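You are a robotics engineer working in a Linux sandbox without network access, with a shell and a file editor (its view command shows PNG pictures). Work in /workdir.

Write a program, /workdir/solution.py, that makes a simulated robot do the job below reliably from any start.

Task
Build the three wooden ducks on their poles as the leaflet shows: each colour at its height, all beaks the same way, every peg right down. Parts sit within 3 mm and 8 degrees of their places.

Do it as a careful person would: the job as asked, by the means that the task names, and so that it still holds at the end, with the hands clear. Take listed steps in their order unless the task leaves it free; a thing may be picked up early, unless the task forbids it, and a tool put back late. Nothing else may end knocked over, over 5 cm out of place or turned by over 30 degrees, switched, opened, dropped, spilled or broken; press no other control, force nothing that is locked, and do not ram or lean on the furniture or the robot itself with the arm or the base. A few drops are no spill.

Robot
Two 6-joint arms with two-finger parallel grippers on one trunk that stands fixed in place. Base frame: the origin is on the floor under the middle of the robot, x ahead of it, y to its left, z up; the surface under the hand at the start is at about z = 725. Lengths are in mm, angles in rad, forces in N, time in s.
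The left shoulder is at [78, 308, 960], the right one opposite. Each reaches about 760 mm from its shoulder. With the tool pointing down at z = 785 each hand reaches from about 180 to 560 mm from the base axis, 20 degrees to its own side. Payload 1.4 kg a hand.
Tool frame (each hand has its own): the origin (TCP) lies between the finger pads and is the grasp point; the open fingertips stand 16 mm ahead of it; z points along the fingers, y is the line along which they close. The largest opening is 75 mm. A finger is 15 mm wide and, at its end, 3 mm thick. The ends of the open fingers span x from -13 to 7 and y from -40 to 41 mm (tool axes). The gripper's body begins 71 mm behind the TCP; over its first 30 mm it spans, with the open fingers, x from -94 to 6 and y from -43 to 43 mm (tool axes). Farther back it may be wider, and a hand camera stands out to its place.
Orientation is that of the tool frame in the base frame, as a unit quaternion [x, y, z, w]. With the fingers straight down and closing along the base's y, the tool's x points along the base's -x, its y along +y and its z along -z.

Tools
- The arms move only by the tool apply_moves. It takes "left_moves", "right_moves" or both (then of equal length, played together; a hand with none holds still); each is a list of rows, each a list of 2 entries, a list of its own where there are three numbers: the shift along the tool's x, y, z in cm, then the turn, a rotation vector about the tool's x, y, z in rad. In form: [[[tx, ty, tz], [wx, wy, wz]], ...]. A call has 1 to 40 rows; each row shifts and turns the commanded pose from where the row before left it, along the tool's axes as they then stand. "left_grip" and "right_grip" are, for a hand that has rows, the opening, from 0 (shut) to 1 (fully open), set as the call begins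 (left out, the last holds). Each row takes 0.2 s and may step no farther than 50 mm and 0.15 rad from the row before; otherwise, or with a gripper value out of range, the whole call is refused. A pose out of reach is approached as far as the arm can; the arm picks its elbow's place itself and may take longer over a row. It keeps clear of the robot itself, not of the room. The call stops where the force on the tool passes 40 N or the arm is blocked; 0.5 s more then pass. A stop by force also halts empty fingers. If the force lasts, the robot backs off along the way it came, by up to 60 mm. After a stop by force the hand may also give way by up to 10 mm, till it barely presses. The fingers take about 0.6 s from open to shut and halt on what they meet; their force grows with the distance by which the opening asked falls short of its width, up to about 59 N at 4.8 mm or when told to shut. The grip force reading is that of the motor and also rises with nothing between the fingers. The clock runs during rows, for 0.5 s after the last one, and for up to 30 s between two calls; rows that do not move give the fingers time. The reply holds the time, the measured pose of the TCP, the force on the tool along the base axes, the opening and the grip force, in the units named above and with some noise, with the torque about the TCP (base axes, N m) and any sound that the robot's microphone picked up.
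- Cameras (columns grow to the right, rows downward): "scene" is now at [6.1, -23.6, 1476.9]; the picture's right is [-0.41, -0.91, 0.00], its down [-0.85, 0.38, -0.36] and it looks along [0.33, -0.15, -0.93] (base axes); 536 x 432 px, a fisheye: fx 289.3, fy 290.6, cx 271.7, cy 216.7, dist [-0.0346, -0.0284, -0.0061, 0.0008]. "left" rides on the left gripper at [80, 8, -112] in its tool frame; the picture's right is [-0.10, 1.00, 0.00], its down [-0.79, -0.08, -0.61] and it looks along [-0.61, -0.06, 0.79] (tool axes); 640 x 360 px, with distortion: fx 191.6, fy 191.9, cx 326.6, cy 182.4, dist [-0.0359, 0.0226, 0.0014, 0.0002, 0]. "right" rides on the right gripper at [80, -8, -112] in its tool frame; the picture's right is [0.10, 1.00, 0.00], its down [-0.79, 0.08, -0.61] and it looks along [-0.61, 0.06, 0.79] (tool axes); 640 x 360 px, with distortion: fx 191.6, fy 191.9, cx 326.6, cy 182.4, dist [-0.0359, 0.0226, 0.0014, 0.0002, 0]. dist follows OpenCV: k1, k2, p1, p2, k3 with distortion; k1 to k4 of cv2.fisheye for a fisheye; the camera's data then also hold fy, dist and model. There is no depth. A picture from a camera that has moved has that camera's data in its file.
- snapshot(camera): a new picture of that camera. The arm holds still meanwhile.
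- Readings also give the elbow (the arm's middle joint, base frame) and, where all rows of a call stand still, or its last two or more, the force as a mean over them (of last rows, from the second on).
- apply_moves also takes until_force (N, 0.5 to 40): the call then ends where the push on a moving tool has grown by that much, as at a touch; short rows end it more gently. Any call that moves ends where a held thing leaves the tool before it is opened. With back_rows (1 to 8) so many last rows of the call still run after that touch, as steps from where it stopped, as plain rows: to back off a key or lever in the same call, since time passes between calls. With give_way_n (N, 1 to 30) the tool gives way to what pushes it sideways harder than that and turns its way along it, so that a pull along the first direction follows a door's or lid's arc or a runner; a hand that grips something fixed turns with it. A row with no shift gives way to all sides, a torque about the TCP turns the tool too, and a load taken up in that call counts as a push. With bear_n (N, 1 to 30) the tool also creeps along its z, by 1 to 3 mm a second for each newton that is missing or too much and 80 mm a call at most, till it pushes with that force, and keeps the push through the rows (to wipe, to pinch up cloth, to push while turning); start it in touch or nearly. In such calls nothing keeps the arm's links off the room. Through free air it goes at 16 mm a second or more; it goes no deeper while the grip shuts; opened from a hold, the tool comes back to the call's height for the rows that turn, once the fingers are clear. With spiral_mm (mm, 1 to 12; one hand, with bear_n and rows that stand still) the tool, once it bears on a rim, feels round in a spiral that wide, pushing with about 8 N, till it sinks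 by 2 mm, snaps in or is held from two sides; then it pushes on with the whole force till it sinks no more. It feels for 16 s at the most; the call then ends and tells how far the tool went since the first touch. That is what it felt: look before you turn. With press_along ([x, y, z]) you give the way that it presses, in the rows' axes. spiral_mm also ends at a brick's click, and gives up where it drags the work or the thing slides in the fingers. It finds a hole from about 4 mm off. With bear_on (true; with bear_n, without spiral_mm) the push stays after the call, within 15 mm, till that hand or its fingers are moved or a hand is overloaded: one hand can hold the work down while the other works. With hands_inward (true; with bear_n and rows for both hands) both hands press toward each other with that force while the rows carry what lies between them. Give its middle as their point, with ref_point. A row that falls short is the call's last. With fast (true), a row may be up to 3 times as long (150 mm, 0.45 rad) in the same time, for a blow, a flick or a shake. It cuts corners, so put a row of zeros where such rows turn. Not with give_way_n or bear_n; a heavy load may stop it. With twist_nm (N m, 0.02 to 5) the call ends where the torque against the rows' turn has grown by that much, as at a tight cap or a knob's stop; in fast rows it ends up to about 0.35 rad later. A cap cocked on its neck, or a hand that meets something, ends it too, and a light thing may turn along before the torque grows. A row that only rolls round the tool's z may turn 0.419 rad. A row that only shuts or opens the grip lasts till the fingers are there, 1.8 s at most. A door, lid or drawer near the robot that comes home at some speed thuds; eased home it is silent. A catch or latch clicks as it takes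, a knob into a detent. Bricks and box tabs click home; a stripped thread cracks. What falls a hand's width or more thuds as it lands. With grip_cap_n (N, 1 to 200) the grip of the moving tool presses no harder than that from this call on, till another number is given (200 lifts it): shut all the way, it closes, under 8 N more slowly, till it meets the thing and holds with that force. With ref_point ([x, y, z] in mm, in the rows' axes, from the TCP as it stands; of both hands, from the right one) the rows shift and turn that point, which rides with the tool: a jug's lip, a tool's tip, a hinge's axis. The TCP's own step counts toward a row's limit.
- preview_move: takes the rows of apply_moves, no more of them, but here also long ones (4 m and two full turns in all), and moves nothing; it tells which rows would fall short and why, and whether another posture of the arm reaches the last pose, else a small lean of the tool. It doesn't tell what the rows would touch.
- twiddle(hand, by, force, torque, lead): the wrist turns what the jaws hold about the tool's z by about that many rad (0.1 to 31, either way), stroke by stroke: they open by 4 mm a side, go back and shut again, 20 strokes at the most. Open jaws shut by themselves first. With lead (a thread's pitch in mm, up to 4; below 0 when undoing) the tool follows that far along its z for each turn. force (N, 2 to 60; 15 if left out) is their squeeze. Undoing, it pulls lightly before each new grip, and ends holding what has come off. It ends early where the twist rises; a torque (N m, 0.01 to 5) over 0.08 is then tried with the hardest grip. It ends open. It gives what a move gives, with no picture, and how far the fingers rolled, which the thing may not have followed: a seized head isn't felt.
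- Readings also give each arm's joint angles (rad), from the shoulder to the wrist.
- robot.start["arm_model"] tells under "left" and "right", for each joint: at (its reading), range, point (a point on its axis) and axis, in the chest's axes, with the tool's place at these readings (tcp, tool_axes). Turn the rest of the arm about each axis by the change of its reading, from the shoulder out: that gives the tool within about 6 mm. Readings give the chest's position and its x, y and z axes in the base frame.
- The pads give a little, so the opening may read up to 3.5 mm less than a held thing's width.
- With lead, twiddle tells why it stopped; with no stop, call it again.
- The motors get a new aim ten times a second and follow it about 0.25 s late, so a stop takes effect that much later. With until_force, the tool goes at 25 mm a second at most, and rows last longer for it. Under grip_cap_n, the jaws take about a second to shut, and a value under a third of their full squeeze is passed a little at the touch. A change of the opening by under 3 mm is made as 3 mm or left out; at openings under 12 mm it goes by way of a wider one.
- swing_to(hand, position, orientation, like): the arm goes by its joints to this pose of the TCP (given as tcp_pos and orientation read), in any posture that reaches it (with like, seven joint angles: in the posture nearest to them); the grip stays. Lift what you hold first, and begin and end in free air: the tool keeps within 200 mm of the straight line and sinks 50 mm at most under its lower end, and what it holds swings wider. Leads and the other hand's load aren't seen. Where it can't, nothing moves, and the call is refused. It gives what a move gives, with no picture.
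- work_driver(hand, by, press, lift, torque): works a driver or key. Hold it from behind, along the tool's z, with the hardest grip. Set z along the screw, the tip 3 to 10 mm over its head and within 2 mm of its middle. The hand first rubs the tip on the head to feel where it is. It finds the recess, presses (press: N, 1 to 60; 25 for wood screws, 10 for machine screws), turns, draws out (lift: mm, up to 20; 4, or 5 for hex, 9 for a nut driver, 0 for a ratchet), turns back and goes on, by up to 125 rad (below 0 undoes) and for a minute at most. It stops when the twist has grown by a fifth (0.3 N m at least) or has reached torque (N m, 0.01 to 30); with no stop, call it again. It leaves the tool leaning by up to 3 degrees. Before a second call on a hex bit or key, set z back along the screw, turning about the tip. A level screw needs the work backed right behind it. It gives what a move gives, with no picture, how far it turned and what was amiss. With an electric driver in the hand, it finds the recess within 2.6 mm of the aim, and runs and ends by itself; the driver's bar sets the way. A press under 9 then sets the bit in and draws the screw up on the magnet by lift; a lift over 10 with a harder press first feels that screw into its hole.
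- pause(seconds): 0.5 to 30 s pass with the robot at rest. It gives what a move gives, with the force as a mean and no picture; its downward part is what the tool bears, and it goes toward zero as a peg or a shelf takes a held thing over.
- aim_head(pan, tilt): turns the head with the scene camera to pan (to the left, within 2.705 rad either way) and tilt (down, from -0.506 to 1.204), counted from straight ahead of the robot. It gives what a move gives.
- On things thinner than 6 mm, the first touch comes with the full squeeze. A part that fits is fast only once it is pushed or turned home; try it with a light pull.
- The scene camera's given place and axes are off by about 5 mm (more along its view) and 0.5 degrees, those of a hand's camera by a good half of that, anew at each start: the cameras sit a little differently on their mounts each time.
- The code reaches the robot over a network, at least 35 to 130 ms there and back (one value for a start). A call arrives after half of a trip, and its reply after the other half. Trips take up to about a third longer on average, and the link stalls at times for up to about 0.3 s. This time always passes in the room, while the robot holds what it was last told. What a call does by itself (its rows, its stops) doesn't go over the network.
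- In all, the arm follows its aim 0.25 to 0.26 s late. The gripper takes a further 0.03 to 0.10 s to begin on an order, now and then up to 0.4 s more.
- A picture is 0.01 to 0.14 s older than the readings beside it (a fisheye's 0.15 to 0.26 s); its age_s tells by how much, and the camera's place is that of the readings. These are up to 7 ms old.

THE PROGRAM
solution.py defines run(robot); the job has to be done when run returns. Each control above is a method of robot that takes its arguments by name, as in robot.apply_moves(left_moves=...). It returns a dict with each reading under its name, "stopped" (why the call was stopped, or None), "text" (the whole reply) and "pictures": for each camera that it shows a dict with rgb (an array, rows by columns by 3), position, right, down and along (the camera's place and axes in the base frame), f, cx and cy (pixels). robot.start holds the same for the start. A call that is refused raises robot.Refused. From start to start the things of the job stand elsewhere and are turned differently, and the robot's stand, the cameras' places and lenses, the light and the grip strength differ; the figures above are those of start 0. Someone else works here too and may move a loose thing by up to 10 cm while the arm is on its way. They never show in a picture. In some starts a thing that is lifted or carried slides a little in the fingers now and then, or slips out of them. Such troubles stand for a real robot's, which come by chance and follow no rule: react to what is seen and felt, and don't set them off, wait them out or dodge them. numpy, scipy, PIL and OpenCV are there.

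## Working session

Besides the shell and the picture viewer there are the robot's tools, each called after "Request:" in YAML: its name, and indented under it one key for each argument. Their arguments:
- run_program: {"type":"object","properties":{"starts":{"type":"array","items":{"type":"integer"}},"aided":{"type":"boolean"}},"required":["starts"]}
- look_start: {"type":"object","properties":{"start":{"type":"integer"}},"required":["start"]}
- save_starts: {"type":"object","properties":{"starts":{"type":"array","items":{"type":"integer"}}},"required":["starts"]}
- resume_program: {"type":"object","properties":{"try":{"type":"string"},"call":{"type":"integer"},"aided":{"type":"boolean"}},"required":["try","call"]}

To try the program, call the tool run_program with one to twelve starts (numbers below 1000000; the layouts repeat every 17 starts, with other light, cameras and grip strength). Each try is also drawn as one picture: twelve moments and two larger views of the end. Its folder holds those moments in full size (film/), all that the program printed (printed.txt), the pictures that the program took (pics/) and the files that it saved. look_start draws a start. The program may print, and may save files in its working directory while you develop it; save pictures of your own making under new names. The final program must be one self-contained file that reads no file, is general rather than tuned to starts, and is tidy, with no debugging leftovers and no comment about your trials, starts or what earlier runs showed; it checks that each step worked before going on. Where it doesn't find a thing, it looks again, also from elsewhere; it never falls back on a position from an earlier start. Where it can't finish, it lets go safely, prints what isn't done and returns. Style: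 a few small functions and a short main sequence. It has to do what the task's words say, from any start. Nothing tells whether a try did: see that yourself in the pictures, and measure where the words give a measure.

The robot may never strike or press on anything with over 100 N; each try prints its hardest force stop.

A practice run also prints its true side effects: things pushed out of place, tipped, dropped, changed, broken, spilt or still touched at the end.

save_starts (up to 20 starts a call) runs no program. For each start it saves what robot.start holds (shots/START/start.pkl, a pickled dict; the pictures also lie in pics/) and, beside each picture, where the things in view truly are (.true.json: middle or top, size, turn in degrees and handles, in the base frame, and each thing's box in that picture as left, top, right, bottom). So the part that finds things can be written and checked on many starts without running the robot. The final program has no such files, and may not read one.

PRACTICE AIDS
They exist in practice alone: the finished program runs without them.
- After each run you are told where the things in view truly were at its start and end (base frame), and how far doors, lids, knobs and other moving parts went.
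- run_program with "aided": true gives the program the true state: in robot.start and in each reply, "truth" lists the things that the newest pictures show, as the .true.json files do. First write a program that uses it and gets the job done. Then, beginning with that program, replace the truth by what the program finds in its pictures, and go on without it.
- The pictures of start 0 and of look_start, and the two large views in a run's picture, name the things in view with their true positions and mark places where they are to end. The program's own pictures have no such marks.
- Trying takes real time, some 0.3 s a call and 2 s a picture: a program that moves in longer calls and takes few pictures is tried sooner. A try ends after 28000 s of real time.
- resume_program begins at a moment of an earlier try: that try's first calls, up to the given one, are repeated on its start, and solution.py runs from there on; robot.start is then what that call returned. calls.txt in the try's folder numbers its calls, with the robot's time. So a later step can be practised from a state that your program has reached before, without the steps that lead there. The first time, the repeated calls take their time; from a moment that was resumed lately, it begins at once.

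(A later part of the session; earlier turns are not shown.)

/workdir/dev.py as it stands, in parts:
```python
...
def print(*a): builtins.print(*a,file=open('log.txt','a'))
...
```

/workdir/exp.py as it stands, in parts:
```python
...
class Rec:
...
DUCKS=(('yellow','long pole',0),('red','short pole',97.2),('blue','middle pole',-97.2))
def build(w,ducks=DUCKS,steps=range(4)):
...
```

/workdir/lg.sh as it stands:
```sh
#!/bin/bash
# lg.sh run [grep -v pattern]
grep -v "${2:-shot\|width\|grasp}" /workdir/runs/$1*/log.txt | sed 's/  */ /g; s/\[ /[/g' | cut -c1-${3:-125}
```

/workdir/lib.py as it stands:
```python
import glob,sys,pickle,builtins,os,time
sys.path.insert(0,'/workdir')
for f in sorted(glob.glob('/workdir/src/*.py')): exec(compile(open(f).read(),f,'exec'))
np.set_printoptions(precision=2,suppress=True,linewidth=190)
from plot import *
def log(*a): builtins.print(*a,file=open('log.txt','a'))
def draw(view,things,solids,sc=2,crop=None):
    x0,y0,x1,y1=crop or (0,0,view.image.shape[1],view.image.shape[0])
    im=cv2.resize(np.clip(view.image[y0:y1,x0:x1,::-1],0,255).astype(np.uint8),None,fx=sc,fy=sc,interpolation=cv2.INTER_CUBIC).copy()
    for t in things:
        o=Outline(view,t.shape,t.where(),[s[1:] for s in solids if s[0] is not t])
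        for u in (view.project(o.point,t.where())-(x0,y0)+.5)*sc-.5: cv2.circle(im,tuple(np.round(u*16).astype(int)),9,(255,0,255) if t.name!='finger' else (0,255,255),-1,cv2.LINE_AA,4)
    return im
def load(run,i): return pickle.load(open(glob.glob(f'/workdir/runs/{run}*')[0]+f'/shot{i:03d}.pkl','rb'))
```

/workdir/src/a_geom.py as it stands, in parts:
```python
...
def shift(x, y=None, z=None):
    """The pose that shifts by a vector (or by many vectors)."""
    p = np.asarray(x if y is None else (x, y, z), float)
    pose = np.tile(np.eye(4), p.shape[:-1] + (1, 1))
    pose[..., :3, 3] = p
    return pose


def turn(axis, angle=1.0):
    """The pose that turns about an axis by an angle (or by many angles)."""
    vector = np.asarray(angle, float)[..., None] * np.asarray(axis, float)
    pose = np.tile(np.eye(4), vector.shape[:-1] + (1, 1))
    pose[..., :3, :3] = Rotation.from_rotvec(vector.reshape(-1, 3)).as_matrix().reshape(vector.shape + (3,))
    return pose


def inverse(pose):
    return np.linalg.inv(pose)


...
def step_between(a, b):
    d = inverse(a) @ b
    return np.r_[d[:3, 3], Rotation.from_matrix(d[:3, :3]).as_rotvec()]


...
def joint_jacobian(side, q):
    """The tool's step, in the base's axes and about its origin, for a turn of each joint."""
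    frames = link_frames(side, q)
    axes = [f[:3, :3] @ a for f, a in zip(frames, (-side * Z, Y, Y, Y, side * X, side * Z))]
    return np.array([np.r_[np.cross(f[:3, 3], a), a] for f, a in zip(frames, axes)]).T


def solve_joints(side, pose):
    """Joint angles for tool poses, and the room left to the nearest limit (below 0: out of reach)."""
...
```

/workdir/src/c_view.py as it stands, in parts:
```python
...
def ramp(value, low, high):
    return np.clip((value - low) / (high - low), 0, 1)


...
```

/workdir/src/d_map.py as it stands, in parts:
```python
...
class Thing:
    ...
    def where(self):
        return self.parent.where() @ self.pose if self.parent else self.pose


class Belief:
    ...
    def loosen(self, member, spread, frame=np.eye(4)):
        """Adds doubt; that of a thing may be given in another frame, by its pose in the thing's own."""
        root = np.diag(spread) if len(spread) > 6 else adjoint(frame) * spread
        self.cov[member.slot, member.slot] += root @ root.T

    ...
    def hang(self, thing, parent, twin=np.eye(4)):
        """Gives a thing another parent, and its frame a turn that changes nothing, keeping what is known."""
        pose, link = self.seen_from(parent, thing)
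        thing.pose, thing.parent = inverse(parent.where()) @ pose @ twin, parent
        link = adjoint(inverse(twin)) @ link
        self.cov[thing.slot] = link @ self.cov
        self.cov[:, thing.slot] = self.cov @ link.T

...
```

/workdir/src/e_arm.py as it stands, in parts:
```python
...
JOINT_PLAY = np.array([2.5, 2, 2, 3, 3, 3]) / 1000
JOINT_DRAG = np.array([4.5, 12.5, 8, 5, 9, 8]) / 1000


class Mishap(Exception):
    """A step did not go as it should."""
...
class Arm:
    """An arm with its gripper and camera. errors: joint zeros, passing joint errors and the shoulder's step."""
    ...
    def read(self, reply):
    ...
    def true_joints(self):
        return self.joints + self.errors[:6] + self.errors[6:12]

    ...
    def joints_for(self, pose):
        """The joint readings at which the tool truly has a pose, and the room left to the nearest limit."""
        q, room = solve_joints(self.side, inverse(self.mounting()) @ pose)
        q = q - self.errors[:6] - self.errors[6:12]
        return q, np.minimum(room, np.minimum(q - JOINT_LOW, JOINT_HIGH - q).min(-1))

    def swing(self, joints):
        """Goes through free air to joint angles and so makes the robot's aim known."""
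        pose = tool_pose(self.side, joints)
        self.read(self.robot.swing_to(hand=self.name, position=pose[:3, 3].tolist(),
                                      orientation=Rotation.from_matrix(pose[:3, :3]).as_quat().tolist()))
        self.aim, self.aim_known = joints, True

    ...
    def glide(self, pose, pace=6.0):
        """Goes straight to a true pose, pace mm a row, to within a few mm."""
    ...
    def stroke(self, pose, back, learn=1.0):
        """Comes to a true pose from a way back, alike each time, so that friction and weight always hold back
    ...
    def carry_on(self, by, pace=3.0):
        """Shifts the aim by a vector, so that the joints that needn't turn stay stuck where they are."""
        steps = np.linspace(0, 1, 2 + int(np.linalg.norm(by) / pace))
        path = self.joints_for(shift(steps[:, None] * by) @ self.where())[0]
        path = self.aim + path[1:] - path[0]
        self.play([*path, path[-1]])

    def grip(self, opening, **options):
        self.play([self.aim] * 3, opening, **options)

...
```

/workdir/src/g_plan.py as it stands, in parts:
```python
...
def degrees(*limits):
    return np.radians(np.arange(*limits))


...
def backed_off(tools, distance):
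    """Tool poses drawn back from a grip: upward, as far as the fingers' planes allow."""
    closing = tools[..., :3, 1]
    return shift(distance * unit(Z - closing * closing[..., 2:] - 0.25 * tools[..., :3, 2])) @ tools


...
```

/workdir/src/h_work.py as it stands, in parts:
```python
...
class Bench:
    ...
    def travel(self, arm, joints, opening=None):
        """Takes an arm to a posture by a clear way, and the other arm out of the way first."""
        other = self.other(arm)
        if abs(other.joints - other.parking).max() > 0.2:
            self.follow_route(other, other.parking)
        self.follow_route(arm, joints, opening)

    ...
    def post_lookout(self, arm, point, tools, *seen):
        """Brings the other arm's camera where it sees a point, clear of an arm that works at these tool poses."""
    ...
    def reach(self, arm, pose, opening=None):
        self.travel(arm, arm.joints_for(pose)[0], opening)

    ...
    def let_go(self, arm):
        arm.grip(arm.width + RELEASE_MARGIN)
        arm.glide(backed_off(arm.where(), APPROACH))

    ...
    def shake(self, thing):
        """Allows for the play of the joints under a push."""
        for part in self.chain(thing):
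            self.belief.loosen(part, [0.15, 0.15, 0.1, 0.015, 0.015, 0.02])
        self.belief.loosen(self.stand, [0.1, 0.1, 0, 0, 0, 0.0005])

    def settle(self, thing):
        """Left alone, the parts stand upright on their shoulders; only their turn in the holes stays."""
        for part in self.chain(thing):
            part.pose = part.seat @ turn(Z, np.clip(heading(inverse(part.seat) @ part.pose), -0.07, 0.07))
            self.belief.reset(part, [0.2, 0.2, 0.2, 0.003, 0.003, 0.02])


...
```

```bash
cd /workdir && cat > t22.py <<'E'
from lib import *
import sys
run=sys.argv[1];a,b=int(sys.argv[2]),int(sys.argv[3]);nm=sys.argv[4]
rec=pickle.load(open(glob.glob(f'runs/{run}*')[0]+'/rec.pkl','rb'))
for r in rec:
    if a<=r['i']<=b and r['arm']==nm:
        p=load(run,r['i']);rd=p['read'];T=shift(rd[nm+'_tcp_pos']);T[:3,:3]=Rotation.from_quat(rd[nm+'_orientation']).as_matrix()
        q=solve_joints(1 if nm=='left' else -1,T)[0]
        th=[t for t in r['things'] if t[2]==nm]
        tr=[t for t in p['truth'] or [] if th and t['name'] in th[0][0]]
        print(r['i'],T[:3,3],(q*1000).round(1),th and th[0][1][:3,3],r['palms'][nm=='right'][:3,3]-T[:3,3],tr and tr[0]['centre'])
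E
python3 t22.py 018_start13 42 70 right
```

```text
42 [539.3 136.8 874.7] [ 825.9  972.5 1104.7  110.8 2002.7  340.7] [552.71 129.82 801.14] [  5.8   -8.51 -14.91] [553.0, 130.0, 836.0]
44 [541.4 135.6 863.6] [ 827.7  976.4 1173.3    0.  2027.2  350.2] [559.42 126.94 790.05] [  8.44 -11.15 -15.31] [559.0, 126.0, 825.0]
46 [539.9 141.1 851.4] [ 834.2 1008.6 1159.8  -15.7 2021.7  342.3] [558.04 132.27 777.89] [  8.75 -11.09 -15.27] [558.0, 132.0, 812.0]
48 [542.5 139.9 852.4] [ 828.8 1009.6 1154.8  -14.2 2018.1  347.5] [560.67 131.41 778.78] [  8.78 -11.1  -15.4 ] [560.0, 131.0, 813.0]
50 [542.1 141.7 852.4] [ 831.2 1012.4 1151.8  -17.3 2017.4  344.3] [560.36 133.5  778.81] [  8.71 -10.91 -15.4 ] [560.0, 133.0, 813.0]
52 [541.4 140.4 853.3] [ 830.2 1001.6 1173.3  -34.6 2015.2  342.4] [559.67 132.43 779.58] [  8.54 -10.87 -15.57] [559.0, 131.0, 814.0]
54 [542.  140.8 848.4] [ 831.1 1011.4 1180.7  -58.8 2019.6  340.5] [560.35 133.4  775.36] [  8.28 -10.41 -14.98] [559.0, 132.0, 810.0]
56 [542.9 138.8 851.9] [ 826.4 1004.4 1172.3  -34.8 2012.8  340.4] [560.53 130.8  778.48] [  8.12 -10.71 -15.27] [560.0, 130.0, 813.0]
58 [542.2 140.2 851.5] [ 828.3 1010.6 1155.2  -15.  2010.9  337.4] [559.18 131.52 777.89] [  7.91 -10.91 -15.39] [559.0, 131.0, 812.0]
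60 [542.1 140.3 848.3] [ 829.1 1014.3 1165.5  -33.8 2013.7  339.5] [559.36 132.35 775.16] [  7.9  -10.42 -14.99] [559.0, 131.0, 810.0]
62 [543.8 139.5 850.2] [ 827.4 1014.8 1157.6  -26.9 2019.6  345.8] [561.32 131.42 776.67] [  8.07 -10.58 -15.4 ] [561.0, 130.0, 811.0]
64 [540.8 141.  853. ] [ 829.9 1002.7 1167.7  -24.4 2010.3  349.4] [558.02 133.49 779.22] [  8.09 -10.48 -15.61] [558.0, 132.0, 814.0]
66 [541.4 139.  851. ] [ 828.1 1005.3 1167.8  -22.1 2011.7  339. ] [558.53 130.54 777.52] [  8.03 -10.67 -15.27] [558.0, 130.0, 812.0]
68 [542.4 140.7 854.3] [ 827.4 1005.5 1155.2  -12.9 2007.9  346.4] [559.55 132.68 780.58] [  8.15 -10.8  -15.53] [559.0, 132.0, 815.0]
70 [542.2 140.7 848.9] [ 828.  1013.5 1163.8  -31.1 2009.2  345.8] [559.46 133.03 775.94] [  8.1  -10.49 -14.8 ] [559.0, 132.0, 810.0]
```

```bash
cd /workdir && cat > exp2.py <<'E'
from exp import *
class W2(W):
    def insert(self, arm, part, base, seat):
        peg = part.kind.peg
        def place():
            pose = base.where() @ seat
            return pose @ turn(step_between(pose, self.stand.where() @ turn(Z, np.pi / 2))[3:] / 2)
        def target(gap): return shift(0, 0, peg + gap) @ place() @ inverse(part.pose)
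        def offset(): return (part.where() - base.where() @ seat)[:3, 3] - peg * Z
        def twist(): return np.degrees(step_between(base.where() @ seat, part.where())[3:])
        def look():
            for eye in eyes: self.look(eye)
        def tru():
            return [(t['name'][:6],t['centre'],t['yaw'],t['tilt']) for t in self.robot.truth or [] if np.hypot(*(np.array(t['centre'])-part.where()[:3,3])[:2])<35 or 'stand' in t['name']]
        self.reach(arm, target(HOVER))
        eyes = self.post_lookout(arm, place()[:3, 3], [target(3), target(-peg), target(45), backed_off(target(-peg), APPROACH)], part, base)
        look()
        arm.stroke(target(12), 20 * Z)
        look()
        for attempt in range(4):
            for k in range(3):
                arm.stroke(target(3), 20 * Z, 0.8)
                self.settle(base)
                look()
                log("  hover", offset(), twist())
                if np.hypot(*offset()[:2]) < 1.5: break
            before=arm.pose.copy();t0=self.robot.last['time_s']
            log('  call',self.robot.calls)
            r=self.robot.apply_moves(**{arm.name+'_moves':[[[0,0,0],[0,0,0]]]*5},bear_n=8,spiral_mm=4,press_along=(arm.where()[:3,:3].T@-Z).tolist())
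            arm.read(r);log('  TEXT',' | '.join(l for l in r['text'].split('\n') if not l.startswith(('left','right','chest','head','time'))),'dt %.1f'%(r['time_s']-t0),arm.pose[:3,3]-before[:3,3],arm.force)
            arm.aim=arm.joints
            self.shake(base);self.shake(base);self.belief.loosen(part,[0.4, 0.05, 0.4, 0.002, 0.02, 0.002], inverse(part.pose) @ IN_GRIP)
            look()
            log("  spiral", offset(), twist(),tru())
            if offset()[2] < -4: break
            arm.glide(shift(0,0,25)@arm.where());arm.swing(arm.joints);self.settle(base);look()
        else:
            raise Mishap(f"the {part.name} does not go in")
        self.belief.hang(part, base)
        part.seat = seat
        self.settle(part)
        self.belief.loosen(part, [0, 0, 2, 0, 0, 0.03])
        self.let_go(arm);arm.aim_known=False
        look()
        log("  after", offset(), twist())
        self.settle(part)
E
cat > solution.py <<'E'
import sys;sys.path.insert(0,'/workdir')
from exp2 import *
def run(robot):
    w=W2(Rec(robot));w.top=build(w,DUCKS[:2])
    for a in w.arms: w.travel(a,a.parking)
E
```

```text
(no output)
```

Request:
run_program:
  starts: [16]
  aided: true

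```text
start 16: the program crashed; ended at 263 s after 120 calls; force stops 0; side effects: sotdae pole1 is still touched; picture: runs/019_start16/film.png
truly, at the start (base frame, mm): short pole middle [400.0, -345.0, 783.0], turned -90.0 degrees; red duck body middle [357.0, 38.0, 750.0], turned 179.0 degrees; duck neck middle [514.0, -252.0, 762.0], turned 18.0 degrees; duck head middle [424.0, 333.0, 743.0], turned -167.0 degrees; long pole middle [400.0, -405.0, 813.0], turned -90.0 degrees; yellow duck body middle [517.0, 274.0, 750.0], turned -125.0 degrees; duck neck middle [471.0, -482.0, 753.0], turned 161.0 degrees; duck head middle [364.0, 229.0, 743.0], turned 12.0 degrees; middle pole middle [400.0, -285.0, 798.0], turned -90.0 degrees; blue duck body middle [375.0, 128.0, 750.0], turned -45.0 degrees; duck neck middle [570.0, -429.0, 762.0], turned 25.0 degrees; duck head middle [465.0, 182.0, 743.0], turned 112.0 degrees; walnut stand middle [510.0, -65.0, 749.0], turned -90.0 degrees; duck kit board middle [500.0, -65.0, 736.0], turned -90.0 degrees
truly, at the end (base frame, mm): short pole middle [510.0, 32.0, 799.0], turned -93.0 degrees; red duck body middle [357.0, 38.0, 750.0], turned 179.0 degrees; duck neck middle [514.0, -252.0, 762.0], turned 18.0 degrees; duck head middle [425.0, 333.0, 743.0], turned -167.0 degrees; long pole middle [511.0, -61.0, 829.0], turned -90.0 degrees; yellow duck body middle [405.0, -33.0, 750.0], turned 115.0 degrees; duck neck middle [471.0, -482.0, 753.0], turned 161.0 degrees; duck head middle [364.0, 229.0, 743.0], turned 12.0 degrees; middle pole middle [400.0, -285.0, 798.0], turned -90.0 degrees; blue duck body middle [375.0, 128.0, 750.0], turned -45.0 degrees; duck head middle [465.0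, 182.0, 743.0], turned 112.0 degrees; walnut stand middle [510.0, -65.0, 749.0], turned -90.0 degrees; duck kit board middle [500.0, -65.0, 736.0], turned -90.0 degrees; wooden ducks leaflet middle [806.0, 106.0, 858.0], turned -90.0 degrees
truly, parts that move: ginger sweet carton back flap turns from 0 (shut) to 108 (open) degrees: 106 at the start, 106 to 106 on the way, 106 at the end
Traceback (most recent call last):
  File "solution.py", line 4, in run
    w=W2(Rec(robot));w.top=build(w,DUCKS[:2])
                           ~~~~~^^^^^^^^^^^^^
  File "/workdir/exp.py", line 64, in build
    p=top[col]=w.bring(cand,b,seat);M=p.where();c=apply(M,p.shape.centre);tr=sorted(w.robot.truth or [],key=lambda t:np.linalg.norm(c-t['centre']))[:1]
               ~~~~~~~^^^^^^^^^^^^^
  File "/workdir/exp.py", line 48, in bring
    s.pick(arm,p,sk,g)
    ~~~~~~^^^^^^^^^^^^
  File "/workdir/src/h_work.py", line 119, in pick
    raise Mishap(f"the fingers did not close on the {part.name}")
lib.Mishap: the fingers did not close on the yellow duck body
```

```bash
cd /workdir; ./lg.sh 019 "shot\|width\|grasp\|lookout" 330
```

```text
PICK long pole right cost 0.1 lev 0 skew 0.0 w 16 z [0.71 -0.01 -0.71] call 27
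TO 0 cost 0.0 [509.84 -65.04 770.15] z [0.7 0.01 -0.71] call 38
 hover [-0.65 -1.88 4.2 ] [0.04 0.2 0.1 ]
 hover [-0.88 0.32 2.85] [-0.11 0.12 0.34]
 call 51
 TEXT the right tool went since the first touch: [-0.6, -1.3, -1.6] dt 19.3 [-0.7 1.4 -18.6] [-0.8 -4.5 9.6]
 spiral [24.18 0.51 -9.47] [-11.4 -1.47 -5.03] [('long p', [510.0, -66.0, 829.0], -90.0, 1), ('walnut', [510.0, -65.0, 749.0], -90.0, 0), ('duck k', [500.0, -65.0, 736.0], -90.0, 0)]
 after [0.02 -0. -12.24] [0.16 -0.04 -3.98]
 -> long pole [509.47 -65.01 829. ] yaw 86.0 [([510.0, -65.0, 829.0], -90.0, 0)]
PICK short pole right cost 0.1 lev 0 skew 0.0 w 16 z [0.71 -0. -0.71] call 58
TO 0 cost 0.0 [509.93 32.19 770.01] z [0.72 -0.03 -0.7 ] call 70
 hover [0.19 -1. 2.73] [-0.13 0.19 -0.3 ]
 call 80
 TEXT the right tool went since the first touch: [0.8, -0.8, -1.4] dt 19.7 [-2.1 2.5 -17.6] [0.7 -4.1 10. ]
 spiral [11.24 -1.36 -11.1 ] [-9.79 -0.92 -5.42] [('short ', [510.0, 31.0, 799.0], -93.0, 1), ('walnut', [510.0, -65.0, 749.0], -90.0, 0)]
 after [-0.11 -0.09 -11.83] [0.01 0. -2.06]
 -> short pole [509.54 32.13 799.05] yaw 87.9 [([510.0, 32.0, 799.0], -93.0, 0)]
PICK yellow duck body left cost 2.8 lev 1 skew 0.0 w 21.8 z [0.2 0.28 -0.94] call 87
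TO 6 cost 2.8 [411.21 -36.59 745.44] z [0.89 0.03 -0.46] call 99
 lowest 734.3565106872652
PICK yellow duck body right cost 1.0 lev 0 skew 0.0 w 23.3 z [-0. -0. -1.] call 107
```

```bash
cd /workdir && tail -12 runs/019_start16/log.txt | cut -c1-150; cat ov.py; ls runs/019_start16/o*.jpg | tail -1
```

```text
    shot 47 l [-0.37 -0.24 -0.14] felt 0.26 stand 0.80 long pol 0.91 yellow d 0.47
  lowest 734.3565106872652
PICK yellow duck body right cost 1.0 lev 0 skew 0.0 w 23.3 z [-0. -0. -1.] call 107
    shot 48 r [-0.5   0.26 -0.34] felt 0.98 stand 0.57 long pol 0.87 yellow d 0.15
    shot 49 r [ 0.91 -1.17 -0.22] felt 0.96 stand 0.57 long pol 0.94 yellow d 0.19
    shot 50 r [ 0.6  -0.65  0.56] felt 0.97 stand 0.60 long pol 0.95 yellow d 0.19
  grasp miss [ -3.09  -2.04 -16.79] [-0.08 -0.1   0.2 ]
    shot 51 r [ 0.26 -0.42  0.21] felt 0.96 stand 0.63 long pol 0.95 yellow d 0.21
  grasp miss [ -1.52   2.64 -17.4 ] [-0.54 -0.33  0.16]
    shot 52 r [ 0.35 -0.15  0.37] felt 0.96 stand 0.58 long pol 0.90 yellow d 0.19
  grasp miss [ -1.56  -2.37 -17.28] [ 0.56  0.38 -0.26]
  width 0.0 23.3
import sys,cv2,glob,numpy as np
from plot import tile
# ov.py run idxs scale [x0 y0 x1 y1 cols] (coordinates in the original picture)
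d=glob.glob(f'/workdir/runs/{sys.argv[1]}*')[0];sc=float(sys.argv[3])/2
b=[2*int(v) for v in sys.argv[4:8]] if len(sys.argv)>7 else [0,0,1280,864];ims=[]
for i in sys.argv[2].split(','):
    im=cv2.resize(cv2.imread(f'{d}/o{int(i):03d}.jpg')[b[1]:b[3],b[0]:b[2]],None,fx=sc,fy=sc,interpolation=cv2.INTER_AREA if sc<1 else cv2.INTER_CUBIC);cv2.putText(im,i,(5,22),0,.7,(0,255,255),2);ims.append(im)
tile(ims,min(len(ims),int(sys.argv[8]) if len(sys.argv)>8 else 2))
runs/019_start16/o052.jpg
```

View /workdir/runs/019_start16/film.png

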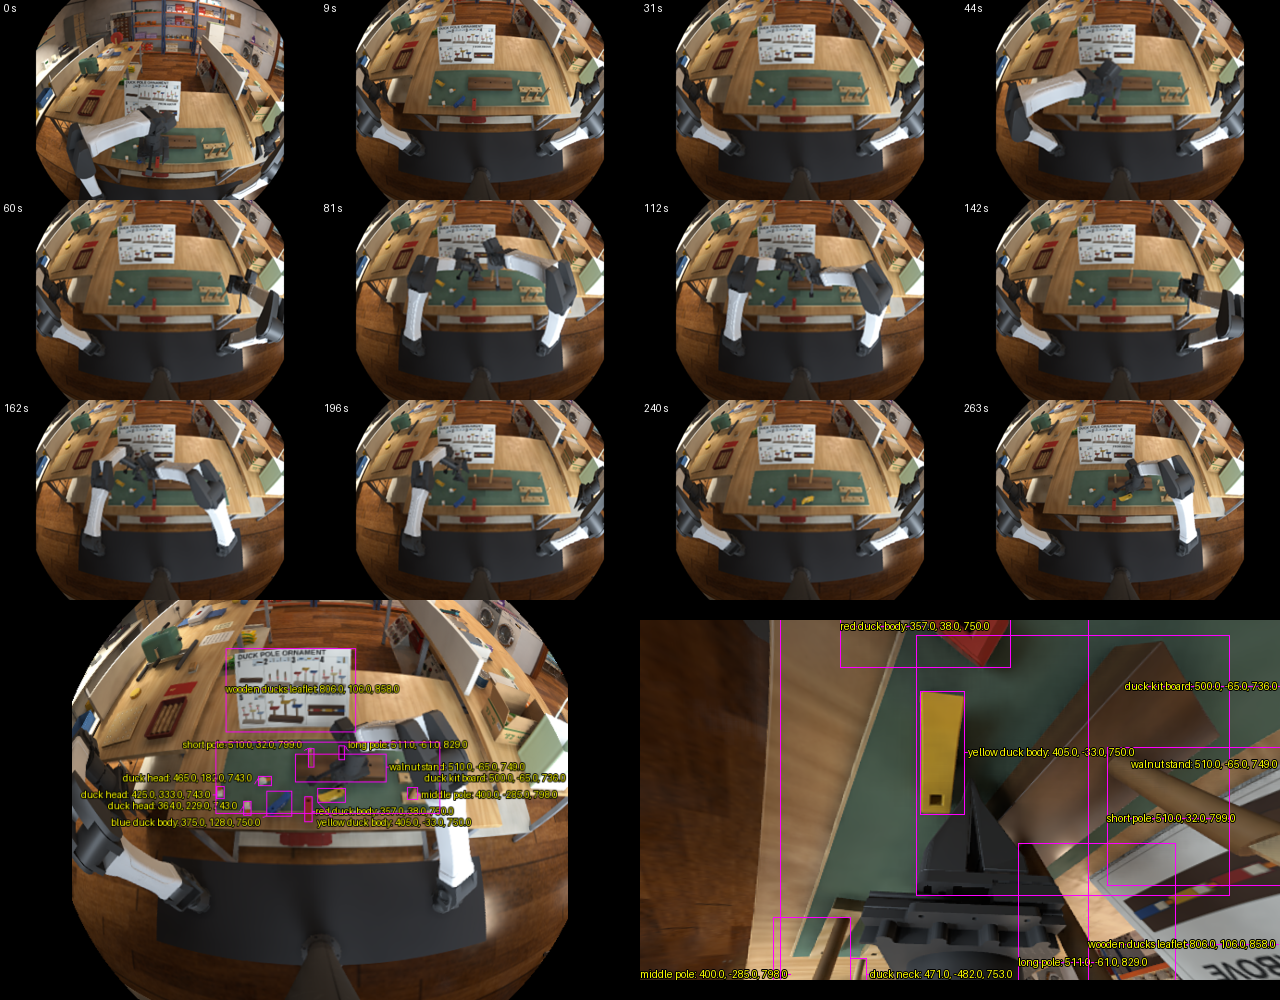

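```bash
cd /workdir && sed -n '/PICK yellow duck body left/,/lowest/p' runs/019_start16/log.txt | cut -c1-150; python3 ov.py 019 44,46,47,48 1 && python3 -c "
from lib import *
for i in range(44,49): print(i,[(t['centre'],t['yaw'],t['tilt']) for t in load('019',i)['truth'] if 'yellow' in t['name']])"
```

```text
PICK yellow duck body left cost 2.8 lev 1 skew 0.0 w 21.8 z [ 0.2   0.28 -0.94] call 87
    shot 41 l [-0.25 -2.88 -0.79] felt 0.98 yellow d 0.94
    shot 42 l [ 0.3  -0.51 -0.16] felt 0.91 yellow d 0.90
    shot 43 l [-0.39 -0.07 -0.39] felt 0.97 yellow d 0.84
  grasp miss [-0.23 -0.42 -1.71] [-0.11  0.07 -0.33]
  width 21.8 21.8
    shot 44 l [ 0.02 -0.25 -0.19] felt 0.92 yellow d 0.44
TO 6 cost 2.8 [411.21 -36.59 745.44] z [ 0.89  0.03 -0.46] call 99
    shot 45 l [-1.42 -1.38 -1.69] felt 0.80 stand 0.76 long pol 0.82 yellow d 0.52
    shot 46 l [ 0.71  1.38 -0.93] felt 0.76 stand 0.78 long pol 0.91 yellow d 0.49
    shot 47 l [-0.37 -0.24 -0.14] felt 0.26 stand 0.80 long pol 0.91 yellow d 0.47
  lowest 734.3565106872652
44 [([516.0, 274.0, 751.0], -125.0, 0)]
45 [([358.0, -57.0, 779.0], 115.0, 59)]
46 [([395.0, -38.0, 763.0], 115.0, 60)]
47 [([395.0, -38.0, 753.0], 115.0, 60)]
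48 [([387.0, -42.0, 745.0], 110.0, 90)]
```

View /workdir/v/a.png

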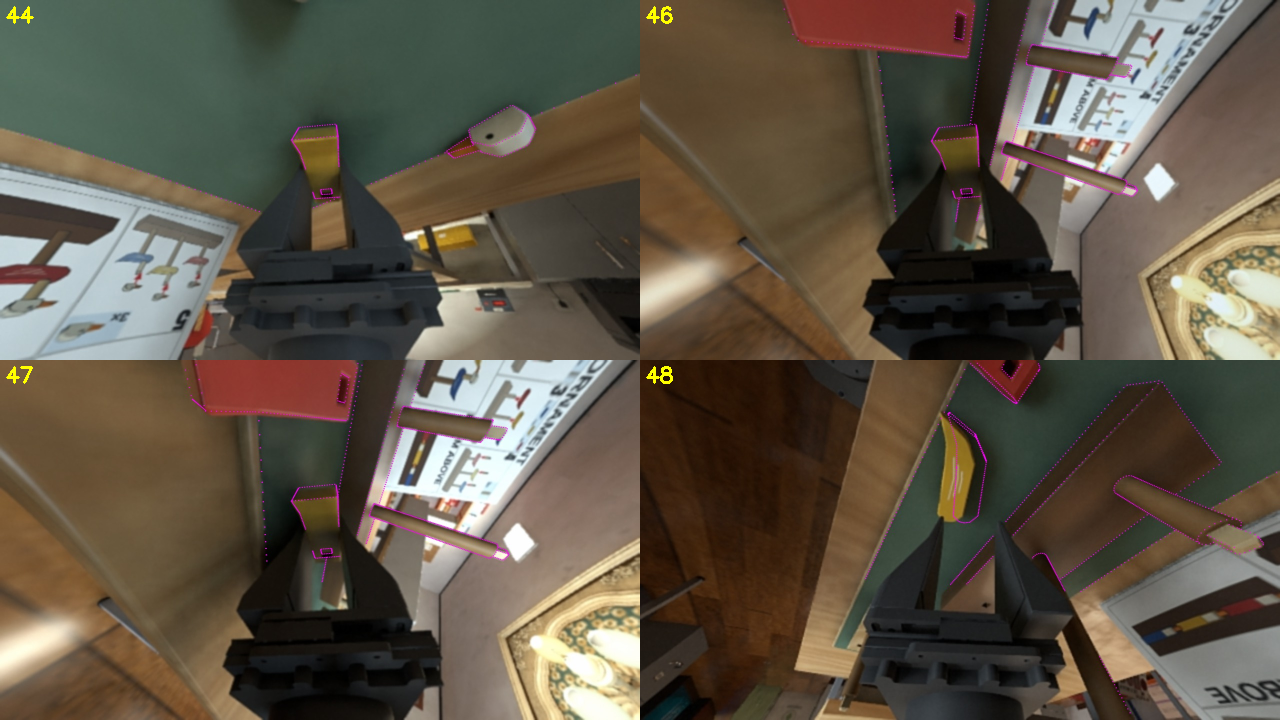

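```bash
cd /workdir && cat > exp2.py <<'E'
from exp import *
class W2(W):
    offs=[(2,0),(0,2),(-2,0),(0,0)]
    def repivot(s,arm,part):
        up=arm.where()[2,:3];z=part.pose[:3,2]
        ang=np.arctan2(np.cross(z*(1,0,1),up*(1,0,1))[1],(z*(1,0,1))@up) if abs(up[1])<.7 else 0
        part.pose=IN_GRIP@turn(Y,ang)@inverse(IN_GRIP)@part.pose
        s.belief.loosen(part,[0.6,0.1,0.6,0.01,0.04,0.01], inverse(part.pose) @ IN_GRIP);return np.degrees(ang)
    def insert(self, arm, part, base, seat):
        peg = part.kind.peg
        def place():
            pose = base.where() @ seat
            return pose @ turn(step_between(pose, self.stand.where() @ turn(Z, np.pi / 2))[3:] / 2)
        def target(gap): return shift(0, 0, peg + gap) @ place() @ inverse(part.pose)
        def offset(): return (part.where() - base.where() @ seat)[:3, 3] - peg * Z
        def twist(): return np.degrees(step_between(base.where() @ seat, part.where())[3:])
        def look():
            for eye in eyes: self.look(eye)
        def tru():
            return ' '.join('%s %s %d %d'%(t['name'][-4:],np.array(t['centre'],int),t['yaw'],t['tilt']) for t in self.robot.truth or [] if (np.hypot(*(np.array(t['centre'])-part.where()[:3,3])[:2])<45 and 'board' not in t['name']))
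        self.reach(arm, target(HOVER))
        eyes = self.post_lookout(arm, place()[:3, 3], [target(3), target(-peg), target(45), backed_off(target(-peg), APPROACH)], part, base)
        look()
        for attempt,off in enumerate(self.offs+[(0,0)]*3):
            arm.stroke(target(12), 20 * Z)
            look()
            for k in range(3):
                arm.stroke(shift(*off,0)@target(3), 20 * Z, 0.7)
                self.settle(base)
                look()
                if np.hypot(*(offset()[:2]-off)) < 1.2: break
            log("  hover", offset(), twist(),'call',self.robot.calls)
            before=arm.pose.copy();t0=self.robot.last['time_s']
            r=self.robot.apply_moves(**{arm.name+'_moves':[[[0,0,0],[0,0,0]]]*5},bear_n=6,spiral_mm=4,press_along=(arm.where()[:3,:3].T@-Z).tolist())
            arm.read(r);log('  TEXT',' | '.join(l[-70:] for l in r['text'].split('\n') if not l.startswith(('left','right','chest','head','time'))),'dt %.1f'%(r['time_s']-t0),arm.pose[:3,3]-before[:3,3],np.degrees(step_between(before,arm.pose)[3:]),arm.force)
            arm.aim=arm.joints
            self.shake(base);self.shake(base);a=self.repivot(arm,part)
            look()
            log("  spiral piv %.0f"%a, offset(), twist(),tru())
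            if offset()[2] < -4 and attempt>=len(self.offs)-1: break
            arm.glide(shift(0,0,30)@arm.where());arm.swing(arm.joints);arm.lead=None;self.settle(base);self.belief.loosen(part,[0.6,0.1,0.6,0.01,0.06,0.01], inverse(part.pose) @ IN_GRIP);look()
            log('  lifted',offset(),twist(),tru())
        else:
            raise Mishap(f"the {part.name} does not go in")
        self.belief.hang(part, base)
        part.seat = seat
        self.settle(part)
        self.belief.loosen(part, [0, 0, 2, 0, 0, 0.03])
        self.let_go(arm);arm.aim_known=False
        look()
        log("  after", offset(), twist())
        self.settle(part)
E
cat > solution.py <<'E'
import sys;sys.path.insert(0,'/workdir')
from exp2 import *
def run(robot):
    w=W2(Rec(robot));w.top=build(w,DUCKS[1:2])
    for a in w.arms: w.travel(a,a.parking)
E
```

```text
(no output)
```

Request:
run_program:
  starts: [8]
  aided: true

```text
start 8: the program crashed; ended at 307 s after 139 calls; force stops 0; side effects: sotdae pole0 is still touched; picture: runs/020_start8/film.png
truly, at the start (base frame, mm): short pole middle [400.0, -295.0, 783.0], turned -90.0 degrees; red duck body middle [489.0, 284.0, 750.0], turned 175.0 degrees; duck neck middle [359.0, -34.0, 762.0], turned -19.0 degrees; duck head middle [342.0, 242.0, 734.0], turned -100.0 degrees; long pole middle [400.0, -355.0, 813.0], turned -90.0 degrees; yellow duck body middle [384.0, 67.0, 750.0], turned 0.0 degrees; duck neck middle [534.0, -357.0, 762.0], turned -134.0 degrees; duck head middle [359.0, 333.0, 743.0], turned -118.0 degrees; middle pole middle [400.0, -235.0, 798.0], turned -90.0 degrees; blue duck body middle [494.0, 222.0, 750.0], turned -15.0 degrees; duck neck middle [369.0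, -432.0, 753.0], turned 27.0 degrees; duck head middle [388.0, 173.0, 743.0], turned 27.0 degrees; walnut stand middle [510.0, -15.0, 749.0], turned -90.0 degrees; duck kit board middle [500.0, -15.0, 736.0], turned -90.0 degrees
truly, at the end (base frame, mm): short pole middle [514.0, 89.0, 811.0], turned -88.0 degrees; red duck body middle [490.0, 285.0, 750.0], turned 175.0 degrees; duck neck middle [359.0, -33.0, 762.0], turned -19.0 degrees; duck head middle [342.0, 242.0, 734.0], turned -100.0 degrees; long pole middle [400.0, -355.0, 813.0], turned -90.0 degrees; yellow duck body middle [384.0, 68.0, 750.0], turned 0.0 degrees; duck neck middle [534.0, -357.0, 762.0], turned -134.0 degrees; duck head middle [359.0, 334.0, 743.0], turned -118.0 degrees; middle pole middle [400.0, -235.0, 798.0], turned -90.0 degrees; blue duck body middle [494.0, 223.0, 750.0], turned -15.0 degrees; duck neck middle [369.0, -432.0, 753.0], turned 27.0 degrees; duck head middle [388.0, 174.0, 743.0], turned 27.0 degrees; walnut stand middle [509.0, -14.0, 749.0], turned -89.0 degrees; duck kit board middle [500.0, -15.0, 736.0], turned -90.0 degrees; wooden ducks leaflet middle [799.0, 228.0, 858.0], turned -83.0 degrees
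truly, parts that move: ginger sweet carton back flap turns from 0 (shut) to 108 (open) degrees: 106 at the start, 106 to 106 on the way, 106 at the end
Traceback (most recent call last):
  File "solution.py", line 4, in run
    w=W2(Rec(robot));w.top=build(w,DUCKS[1:2])
                           ~~~~~^^^^^^^^^^^^^^
  File "/workdir/exp.py", line 64, in build
    p=top[col]=w.bring(cand,b,seat);M=p.where();c=apply(M,p.shape.centre);tr=sorted(w.robot.truth or [],key=lambda t:np.linalg.norm(c-t['centre']))[:1]
               ~~~~~~~^^^^^^^^^^^^^
  File "/workdir/exp.py", line 54, in bring
    s.belief.hang(p,arm,inverse(kind.twins[k]));s.insert(arm,p,base,seat);return p
                                                ~~~~~~~~^^^^^^^^^^^^^^^^^
  File "/workdir/exp2.py", line 44, in insert
    raise Mishap(f"the {part.name} does not go in")
lib.Mishap: the short pole does not go in
```

```bash
cd /workdir; ./lg.sh 020 "shot\|width\|grasp\|lookout" 230
```

```text
PICK short pole right cost 0.3 lev 0 skew 0.0 w 16 z [0.71 -0.01 -0.71] call 27
TO 0 cost 0.0 [509.98 82.15 770.22] z [0.71 -0.02 -0.71] call 38
 hover [1.29 0.85 3.5 ] [0.08 -0.17 -0.25] call 48
STOP apply_moves stopped in row 5 (right hand): it sank and bears again, or is held from two sides; the commanded pose is now the measured one
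 TEXT the right tool went since the first touch: [-0.7, -2.6, -11.3] | or is held from two sides; the commanded pose is now the measured one dt 11.2 [-0.3 -3. -15.5] [-0.1 -4.4 2.02] [-1.8 -2.1 0.4]
 spiral piv 5 [-0.42 -0.38 -12.08] [0.85 -1.68 -1.5 ] pole [510 81 799] -91 2
 lifted [-3.01 -2.52 10.14] [0.8 -1.05 -1.24] pole [507 79 821] -91 1
 hover [0.47 1.39 3.5 ] [0.11 -0.08 -0.02] call 61
STOP apply_moves stopped in row 5 (right hand): it sank and bears again, or is held from two sides; the commanded pose is now the measured one
 TEXT the right tool went since the first touch: [-2.7, -2.0, -11.5] | or is held from two sides; the commanded pose is now the measured one dt 11.8 [-3.4 -2.1 -15.7] [1.84 -6.47 3.05] [-0.4 -0.4 1.4]
 spiral piv 7 [-0.79 -0.15 -11.86] [-1.45 -1.27 -3.31] pole [508 81 799] -90 2
 lifted [-3.85 -2.52 9.38] [-0.83 -0.57 -3.04] pole [505 79 820] -90 1
 hover [-1.41 -0.36 3.31] [-0.25 -0.01 -0.19] call 77
 TEXT the right tool went since the first touch: [0.0, -0.2, -0.9] dt 20.4 [-2.6 3. -18.7] [3.3 -8.35 4.11] [0.6 -2.5 8.1]
 spiral piv 9 [-0.88 0. -11.74] [-0.61 -1.12 -5.37] pole [508 82 799] -90 2
 lifted [-1.61 -0.54 -9.44] [-1.45 -0.38 -4.04] pole [507 82 799] -89 2
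 hover [0.52 0.52 3.77] [-0. -0.05 0.37] call 90
 TEXT the right tool went since the first touch: [0.0, 1.2, -1.5] dt 19.7 [1.6 6. -8.6] [0.19 -9.56 7.74] [-3.6 -5.2 9.1]
 spiral piv 10 [9.31 11.4 -0.24] [-5.5 -6.24 -3.06] pole [515 90 811] -86 9
 lifted [7.14 10.74 1.11] [-3.84 -6.04 -1.1 ] pole [514 90 811] -84 8
 hover [-0.38 0.14 3.94] [-0.39 0.18 0.18] call 103
 TEXT the right tool went since the first touch: [0.6, 0.7, -1.1] dt 19.7 [2.2 5.4 -8. ] [1.74 -8.31 7.85] [-0.7 -2.5 8.3]
 spiral piv 9 [7.89 8.77 -0.22] [-4.98 -5.26 -4.71] pole [513 88 811] -88 8
 lifted [4.59 9.81 1.12] [-3.49 -4.18 -1.64] pole [511 90 811] -85 6
 hover [0.05 -1.11 2.44] [-0. 0.32 0.49] call 116
 TEXT the right tool went since the first touch: [0.1, 0.6, -1.2] dt 20.3 [2.7 5.2 -6.4] [1.37 -8.99 8.25] [1.2 1.1 7.8]
 spiral piv 9 [9.78 9.44 -0.25] [-5.64 -5.66 -3.21] pole [515 88 811] -87 9
 lifted [7.11 9.13 1.14] [-4.82 -4.55 -0.98] pole [513 89 811] -86 7
 hover [-0.63 -0.82 1.36] [0.2 0.4 0.37] call 132
 TEXT the right tool went since the first touch: [0.3, 1.0, -1.1] dt 20.3 [3.2 5. -5.3] [2.74 -8.42 8.49] [-0.2 1.8 9.7]
 spiral piv 8 [9.41 8.99 -0.23] [-5.52 -5.22 -4.78] pole [514 88 811] -91 8
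 lifted [8.41 9.05 0.65] [-3.67 -4.69 -2.15] pole [514 89 811] -88 6
```

```bash
cd /workdir && python3 - <<'E'
import re
s=open('src/e_arm.py').read()
s=s.replace('''JOINT_DRAG = np.array([4.5, 12.5, 8, 5, 9, 8]) / 1000
''','''JOINT_DRAG = np.array([4.5, 12.5, 8, 5, 9, 8]) / 1000
JOINT_STIFFNESS = np.array([80, 80, 80, 20, 10, 10]) * 1000
''')
s=s.replace('''    def grip(self, opening''','''    def give(self, point, force):
        """How far the joints' aims must lead for a point of the hand to press with a force."""
        return np.r_[force, np.cross(point, force)] @ joint_jacobian(self.side, self.true_joints()) / JOINT_STIFFNESS

    def stir(self, point, force, radius, turns=3):
        """After a stroke, presses straight down with a point of the hand and circles with it, out and in again."""
        share = np.linspace(0, 1, 8 * turns + 1)
        angle, size = 2 * np.pi * turns * share, np.minimum(ramp(share, -0.1, 0.7), ramp(share, 1, 0.85))
        circles = radius * size[:, None] * np.c_[np.cos(angle), np.sin(angle), 0 * angle]
        path = self.joints_for(shift(circles) @ self.where())[0] - self.joints
        lead = JOINT_DRAG * np.clip(np.gradient(path, axis=0) / 0.002, -1, 1)
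        rest = self.aim
        self.play([*(rest + self.sway * JOINT_DRAG + self.give(point, -force * Z) + path + lead), rest])

    def grip(self, opening''')
open('src/e_arm.py','w').write(s)
E
cat > exp2.py <<'E'
from exp import *
DATA=[]
_play=Arm.play
def play(s,*a,**k):
    _play(s,*a,**k);l=s.robot.last;DATA.append((s.side,s.aim,s.joints,l[s.name+'_ft_force'],l[s.name+'_ft_torque']));pickle.dump(DATA,open('data.pkl','wb'))
Arm.play=play
class W2(W):
    N=10
    def insert(self, arm, part, base, seat):
        peg = part.kind.peg
        def place():
            pose = base.where() @ seat
            return pose @ turn(step_between(pose, self.stand.where() @ turn(Z, np.pi / 2))[3:] / 2)
        def target(gap): return shift(0, 0, peg + gap) @ place() @ inverse(part.pose)
        def offset(): return (part.where() - base.where() @ seat)[:3, 3] - peg * Z
        def twist(): return np.degrees(step_between(base.where() @ seat, part.where())[3:])
        def look():
            for eye in eyes: self.look(eye)
        def tru():
            return ' '.join('%s %d %d'%(np.array(t['centre'],int),t['yaw'],t['tilt']) for t in self.robot.truth or [] if (np.hypot(*(np.array(t['centre'])-part.where()[:3,3])[:2])<45 and t['name']==part.name))
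        self.reach(arm, target(HOVER))
        eyes = self.post_lookout(arm, place()[:3, 3], [target(3), target(-peg), target(45), backed_off(target(-peg), APPROACH)], part, base)
        look()
        rng=np.random.default_rng(1)
        arm.stroke(target(12), 20 * Z)
        look()
        for attempt in range(self.N+3):
            off=rng.uniform(-1.5,1.5,2)*(attempt<self.N-1)
            for k in range(3):
                arm.stroke(shift(*off,0)@target(3), 20 * Z, 0.6)
                self.settle(base)
                look()
                if np.hypot(*(offset()[:2]-off)) < 1.3 and offset()[2]>0.5: break
            log("hover", offset().round(1), twist().round(1),'call',self.robot.calls)
            hover=arm.aim
            arm.carry_on(-(offset()[2] + 3.5) * Z)
            self.shake(base);look();log("   peck", offset().round(1), twist().round(1))
            for force,radius in((2,2.5),(2.5,4.5)):
                if offset()[2]<-2.5: break
                arm.stir(place()[:3,3],force,radius);self.shake(base);self.belief.loosen(part,[0.2,0.05,0.2,0.003,0.02,0.003], inverse(part.pose) @ IN_GRIP)
                look();log("   stir", offset().round(1), twist().round(1),tru())
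            if offset()[2] < -2.5 and attempt>=self.N-1: break
            arm.carry_on(18*Z)
        else:
            raise Mishap(f"the {part.name} does not go in")
        arm.carry_on(-(offset()[2] + peg + 1) * Z)
        self.shake(base);look();log("  seat", offset(), twist(), arm.force)
        arm.stir(place()[:3,3],5,1.5,2);self.shake(base);look();log("  seat", offset(), twist(), arm.force)
        self.belief.hang(part, base)
        part.seat = seat
        self.settle(part)
        self.belief.loosen(part, [0, 0, 2, 0, 0, 0.03])
        self.let_go(arm)
        look()
        log("  after", offset(), twist())
        self.settle(part)
E
cat > solution.py <<'E'
import sys;sys.path.insert(0,'/workdir')
from exp2 import *
def run(robot):
    w=W2(Rec(robot));w.top=build(w,DUCKS[1:2],range(2))
    for a in w.arms: w.travel(a,a.parking)
E
```

```text
(no output)
```

Request:
run_program:
  starts: [13]
  aided: true

```text
start 13: the program crashed; ended at 388 s after 220 calls; force stops 0; side effects: sotdae pole0 is still touched; picture: runs/021_start13/film.png
truly, at the start (base frame, mm): short pole middle [450.0, -245.0, 783.0], turned -90.0 degrees; red duck body middle [500.0, 269.0, 750.0], turned -90.0 degrees; duck neck middle [469.0, -95.0, 762.0], turned -143.0 degrees; duck head middle [517.0, 439.0, 743.0], turned -171.0 degrees; long pole middle [450.0, -305.0, 813.0], turned -90.0 degrees; yellow duck body middle [560.0, 269.0, 750.0], turned -90.0 degrees; duck neck middle [562.0, -269.0, 762.0], turned 6.0 degrees; duck head middle [449.0, 394.0, 743.0], turned -23.0 degrees; middle pole middle [450.0, -185.0, 798.0], turned -90.0 degrees; blue duck body middle [414.0, 137.0, 750.0], turned -81.0 degrees; duck neck middle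 [574.0, -237.0, 762.0], turned -77.0 degrees; duck head middle [442.0, 317.0, 743.0], turned -136.0 degrees; walnut stand middle [560.0, 35.0, 749.0], turned -90.0 degrees; duck kit board middle [550.0, 35.0, 736.0], turned -90.0 degrees
truly, at the end (base frame, mm): short pole middle [558.0, 131.0, 811.0], turned -88.0 degrees; red duck body middle [500.0, 269.0, 750.0], turned -90.0 degrees; duck neck middle [469.0, -95.0, 762.0], turned -143.0 degrees; duck head middle [517.0, 439.0, 743.0], turned -171.0 degrees; long pole middle [450.0, -305.0, 813.0], turned -90.0 degrees; yellow duck body middle [560.0, 269.0, 750.0], turned -90.0 degrees; duck neck middle [562.0, -269.0, 762.0], turned 6.0 degrees; duck head middle [450.0, 394.0, 743.0], turned -23.0 degrees; middle pole middle [450.0, -185.0, 798.0], turned -90.0 degrees; blue duck body middle [414.0, 137.0, 750.0], turned -81.0 degrees; duck head middle [442.0, 318.0, 743.0], turned -136.0 degrees; walnut stand middle [557.0, 34.0, 749.0], turned -88.0 degrees; duck kit board middle [550.0, 35.0, 736.0], turned -90.0 degrees; wooden ducks leaflet middle [812.0, 292.0, 858.0], turned -91.0 degrees
truly, parts that move: ginger sweet carton back flap turns from 0 (shut) to 108 (open) degrees: 106 at the start, 106 to 106 on the way, 106 at the end
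Traceback (most recent call last):
  File "solution.py", line 4, in run
    w=W2(Rec(robot));w.top=build(w,DUCKS[1:2],range(2))
                           ~~~~~^^^^^^^^^^^^^^^^^^^^^^^
  File "/workdir/exp.py", line 64, in build
    p=top[col]=w.bring(cand,b,seat);M=p.where();c=apply(M,p.shape.centre);tr=sorted(w.robot.truth or [],key=lambda t:np.linalg.norm(c-t['centre']))[:1]
               ~~~~~~~^^^^^^^^^^^^^
  File "/workdir/exp.py", line 54, in bring
    s.belief.hang(p,arm,inverse(kind.twins[k]));s.insert(arm,p,base,seat);return p
                                                ~~~~~~~~^^^^^^^^^^^^^^^^^
  File "/workdir/exp2.py", line 45, in insert
    raise Mishap(f"the {part.name} does not go in")
lib.Mishap: the short pole does not go in
```

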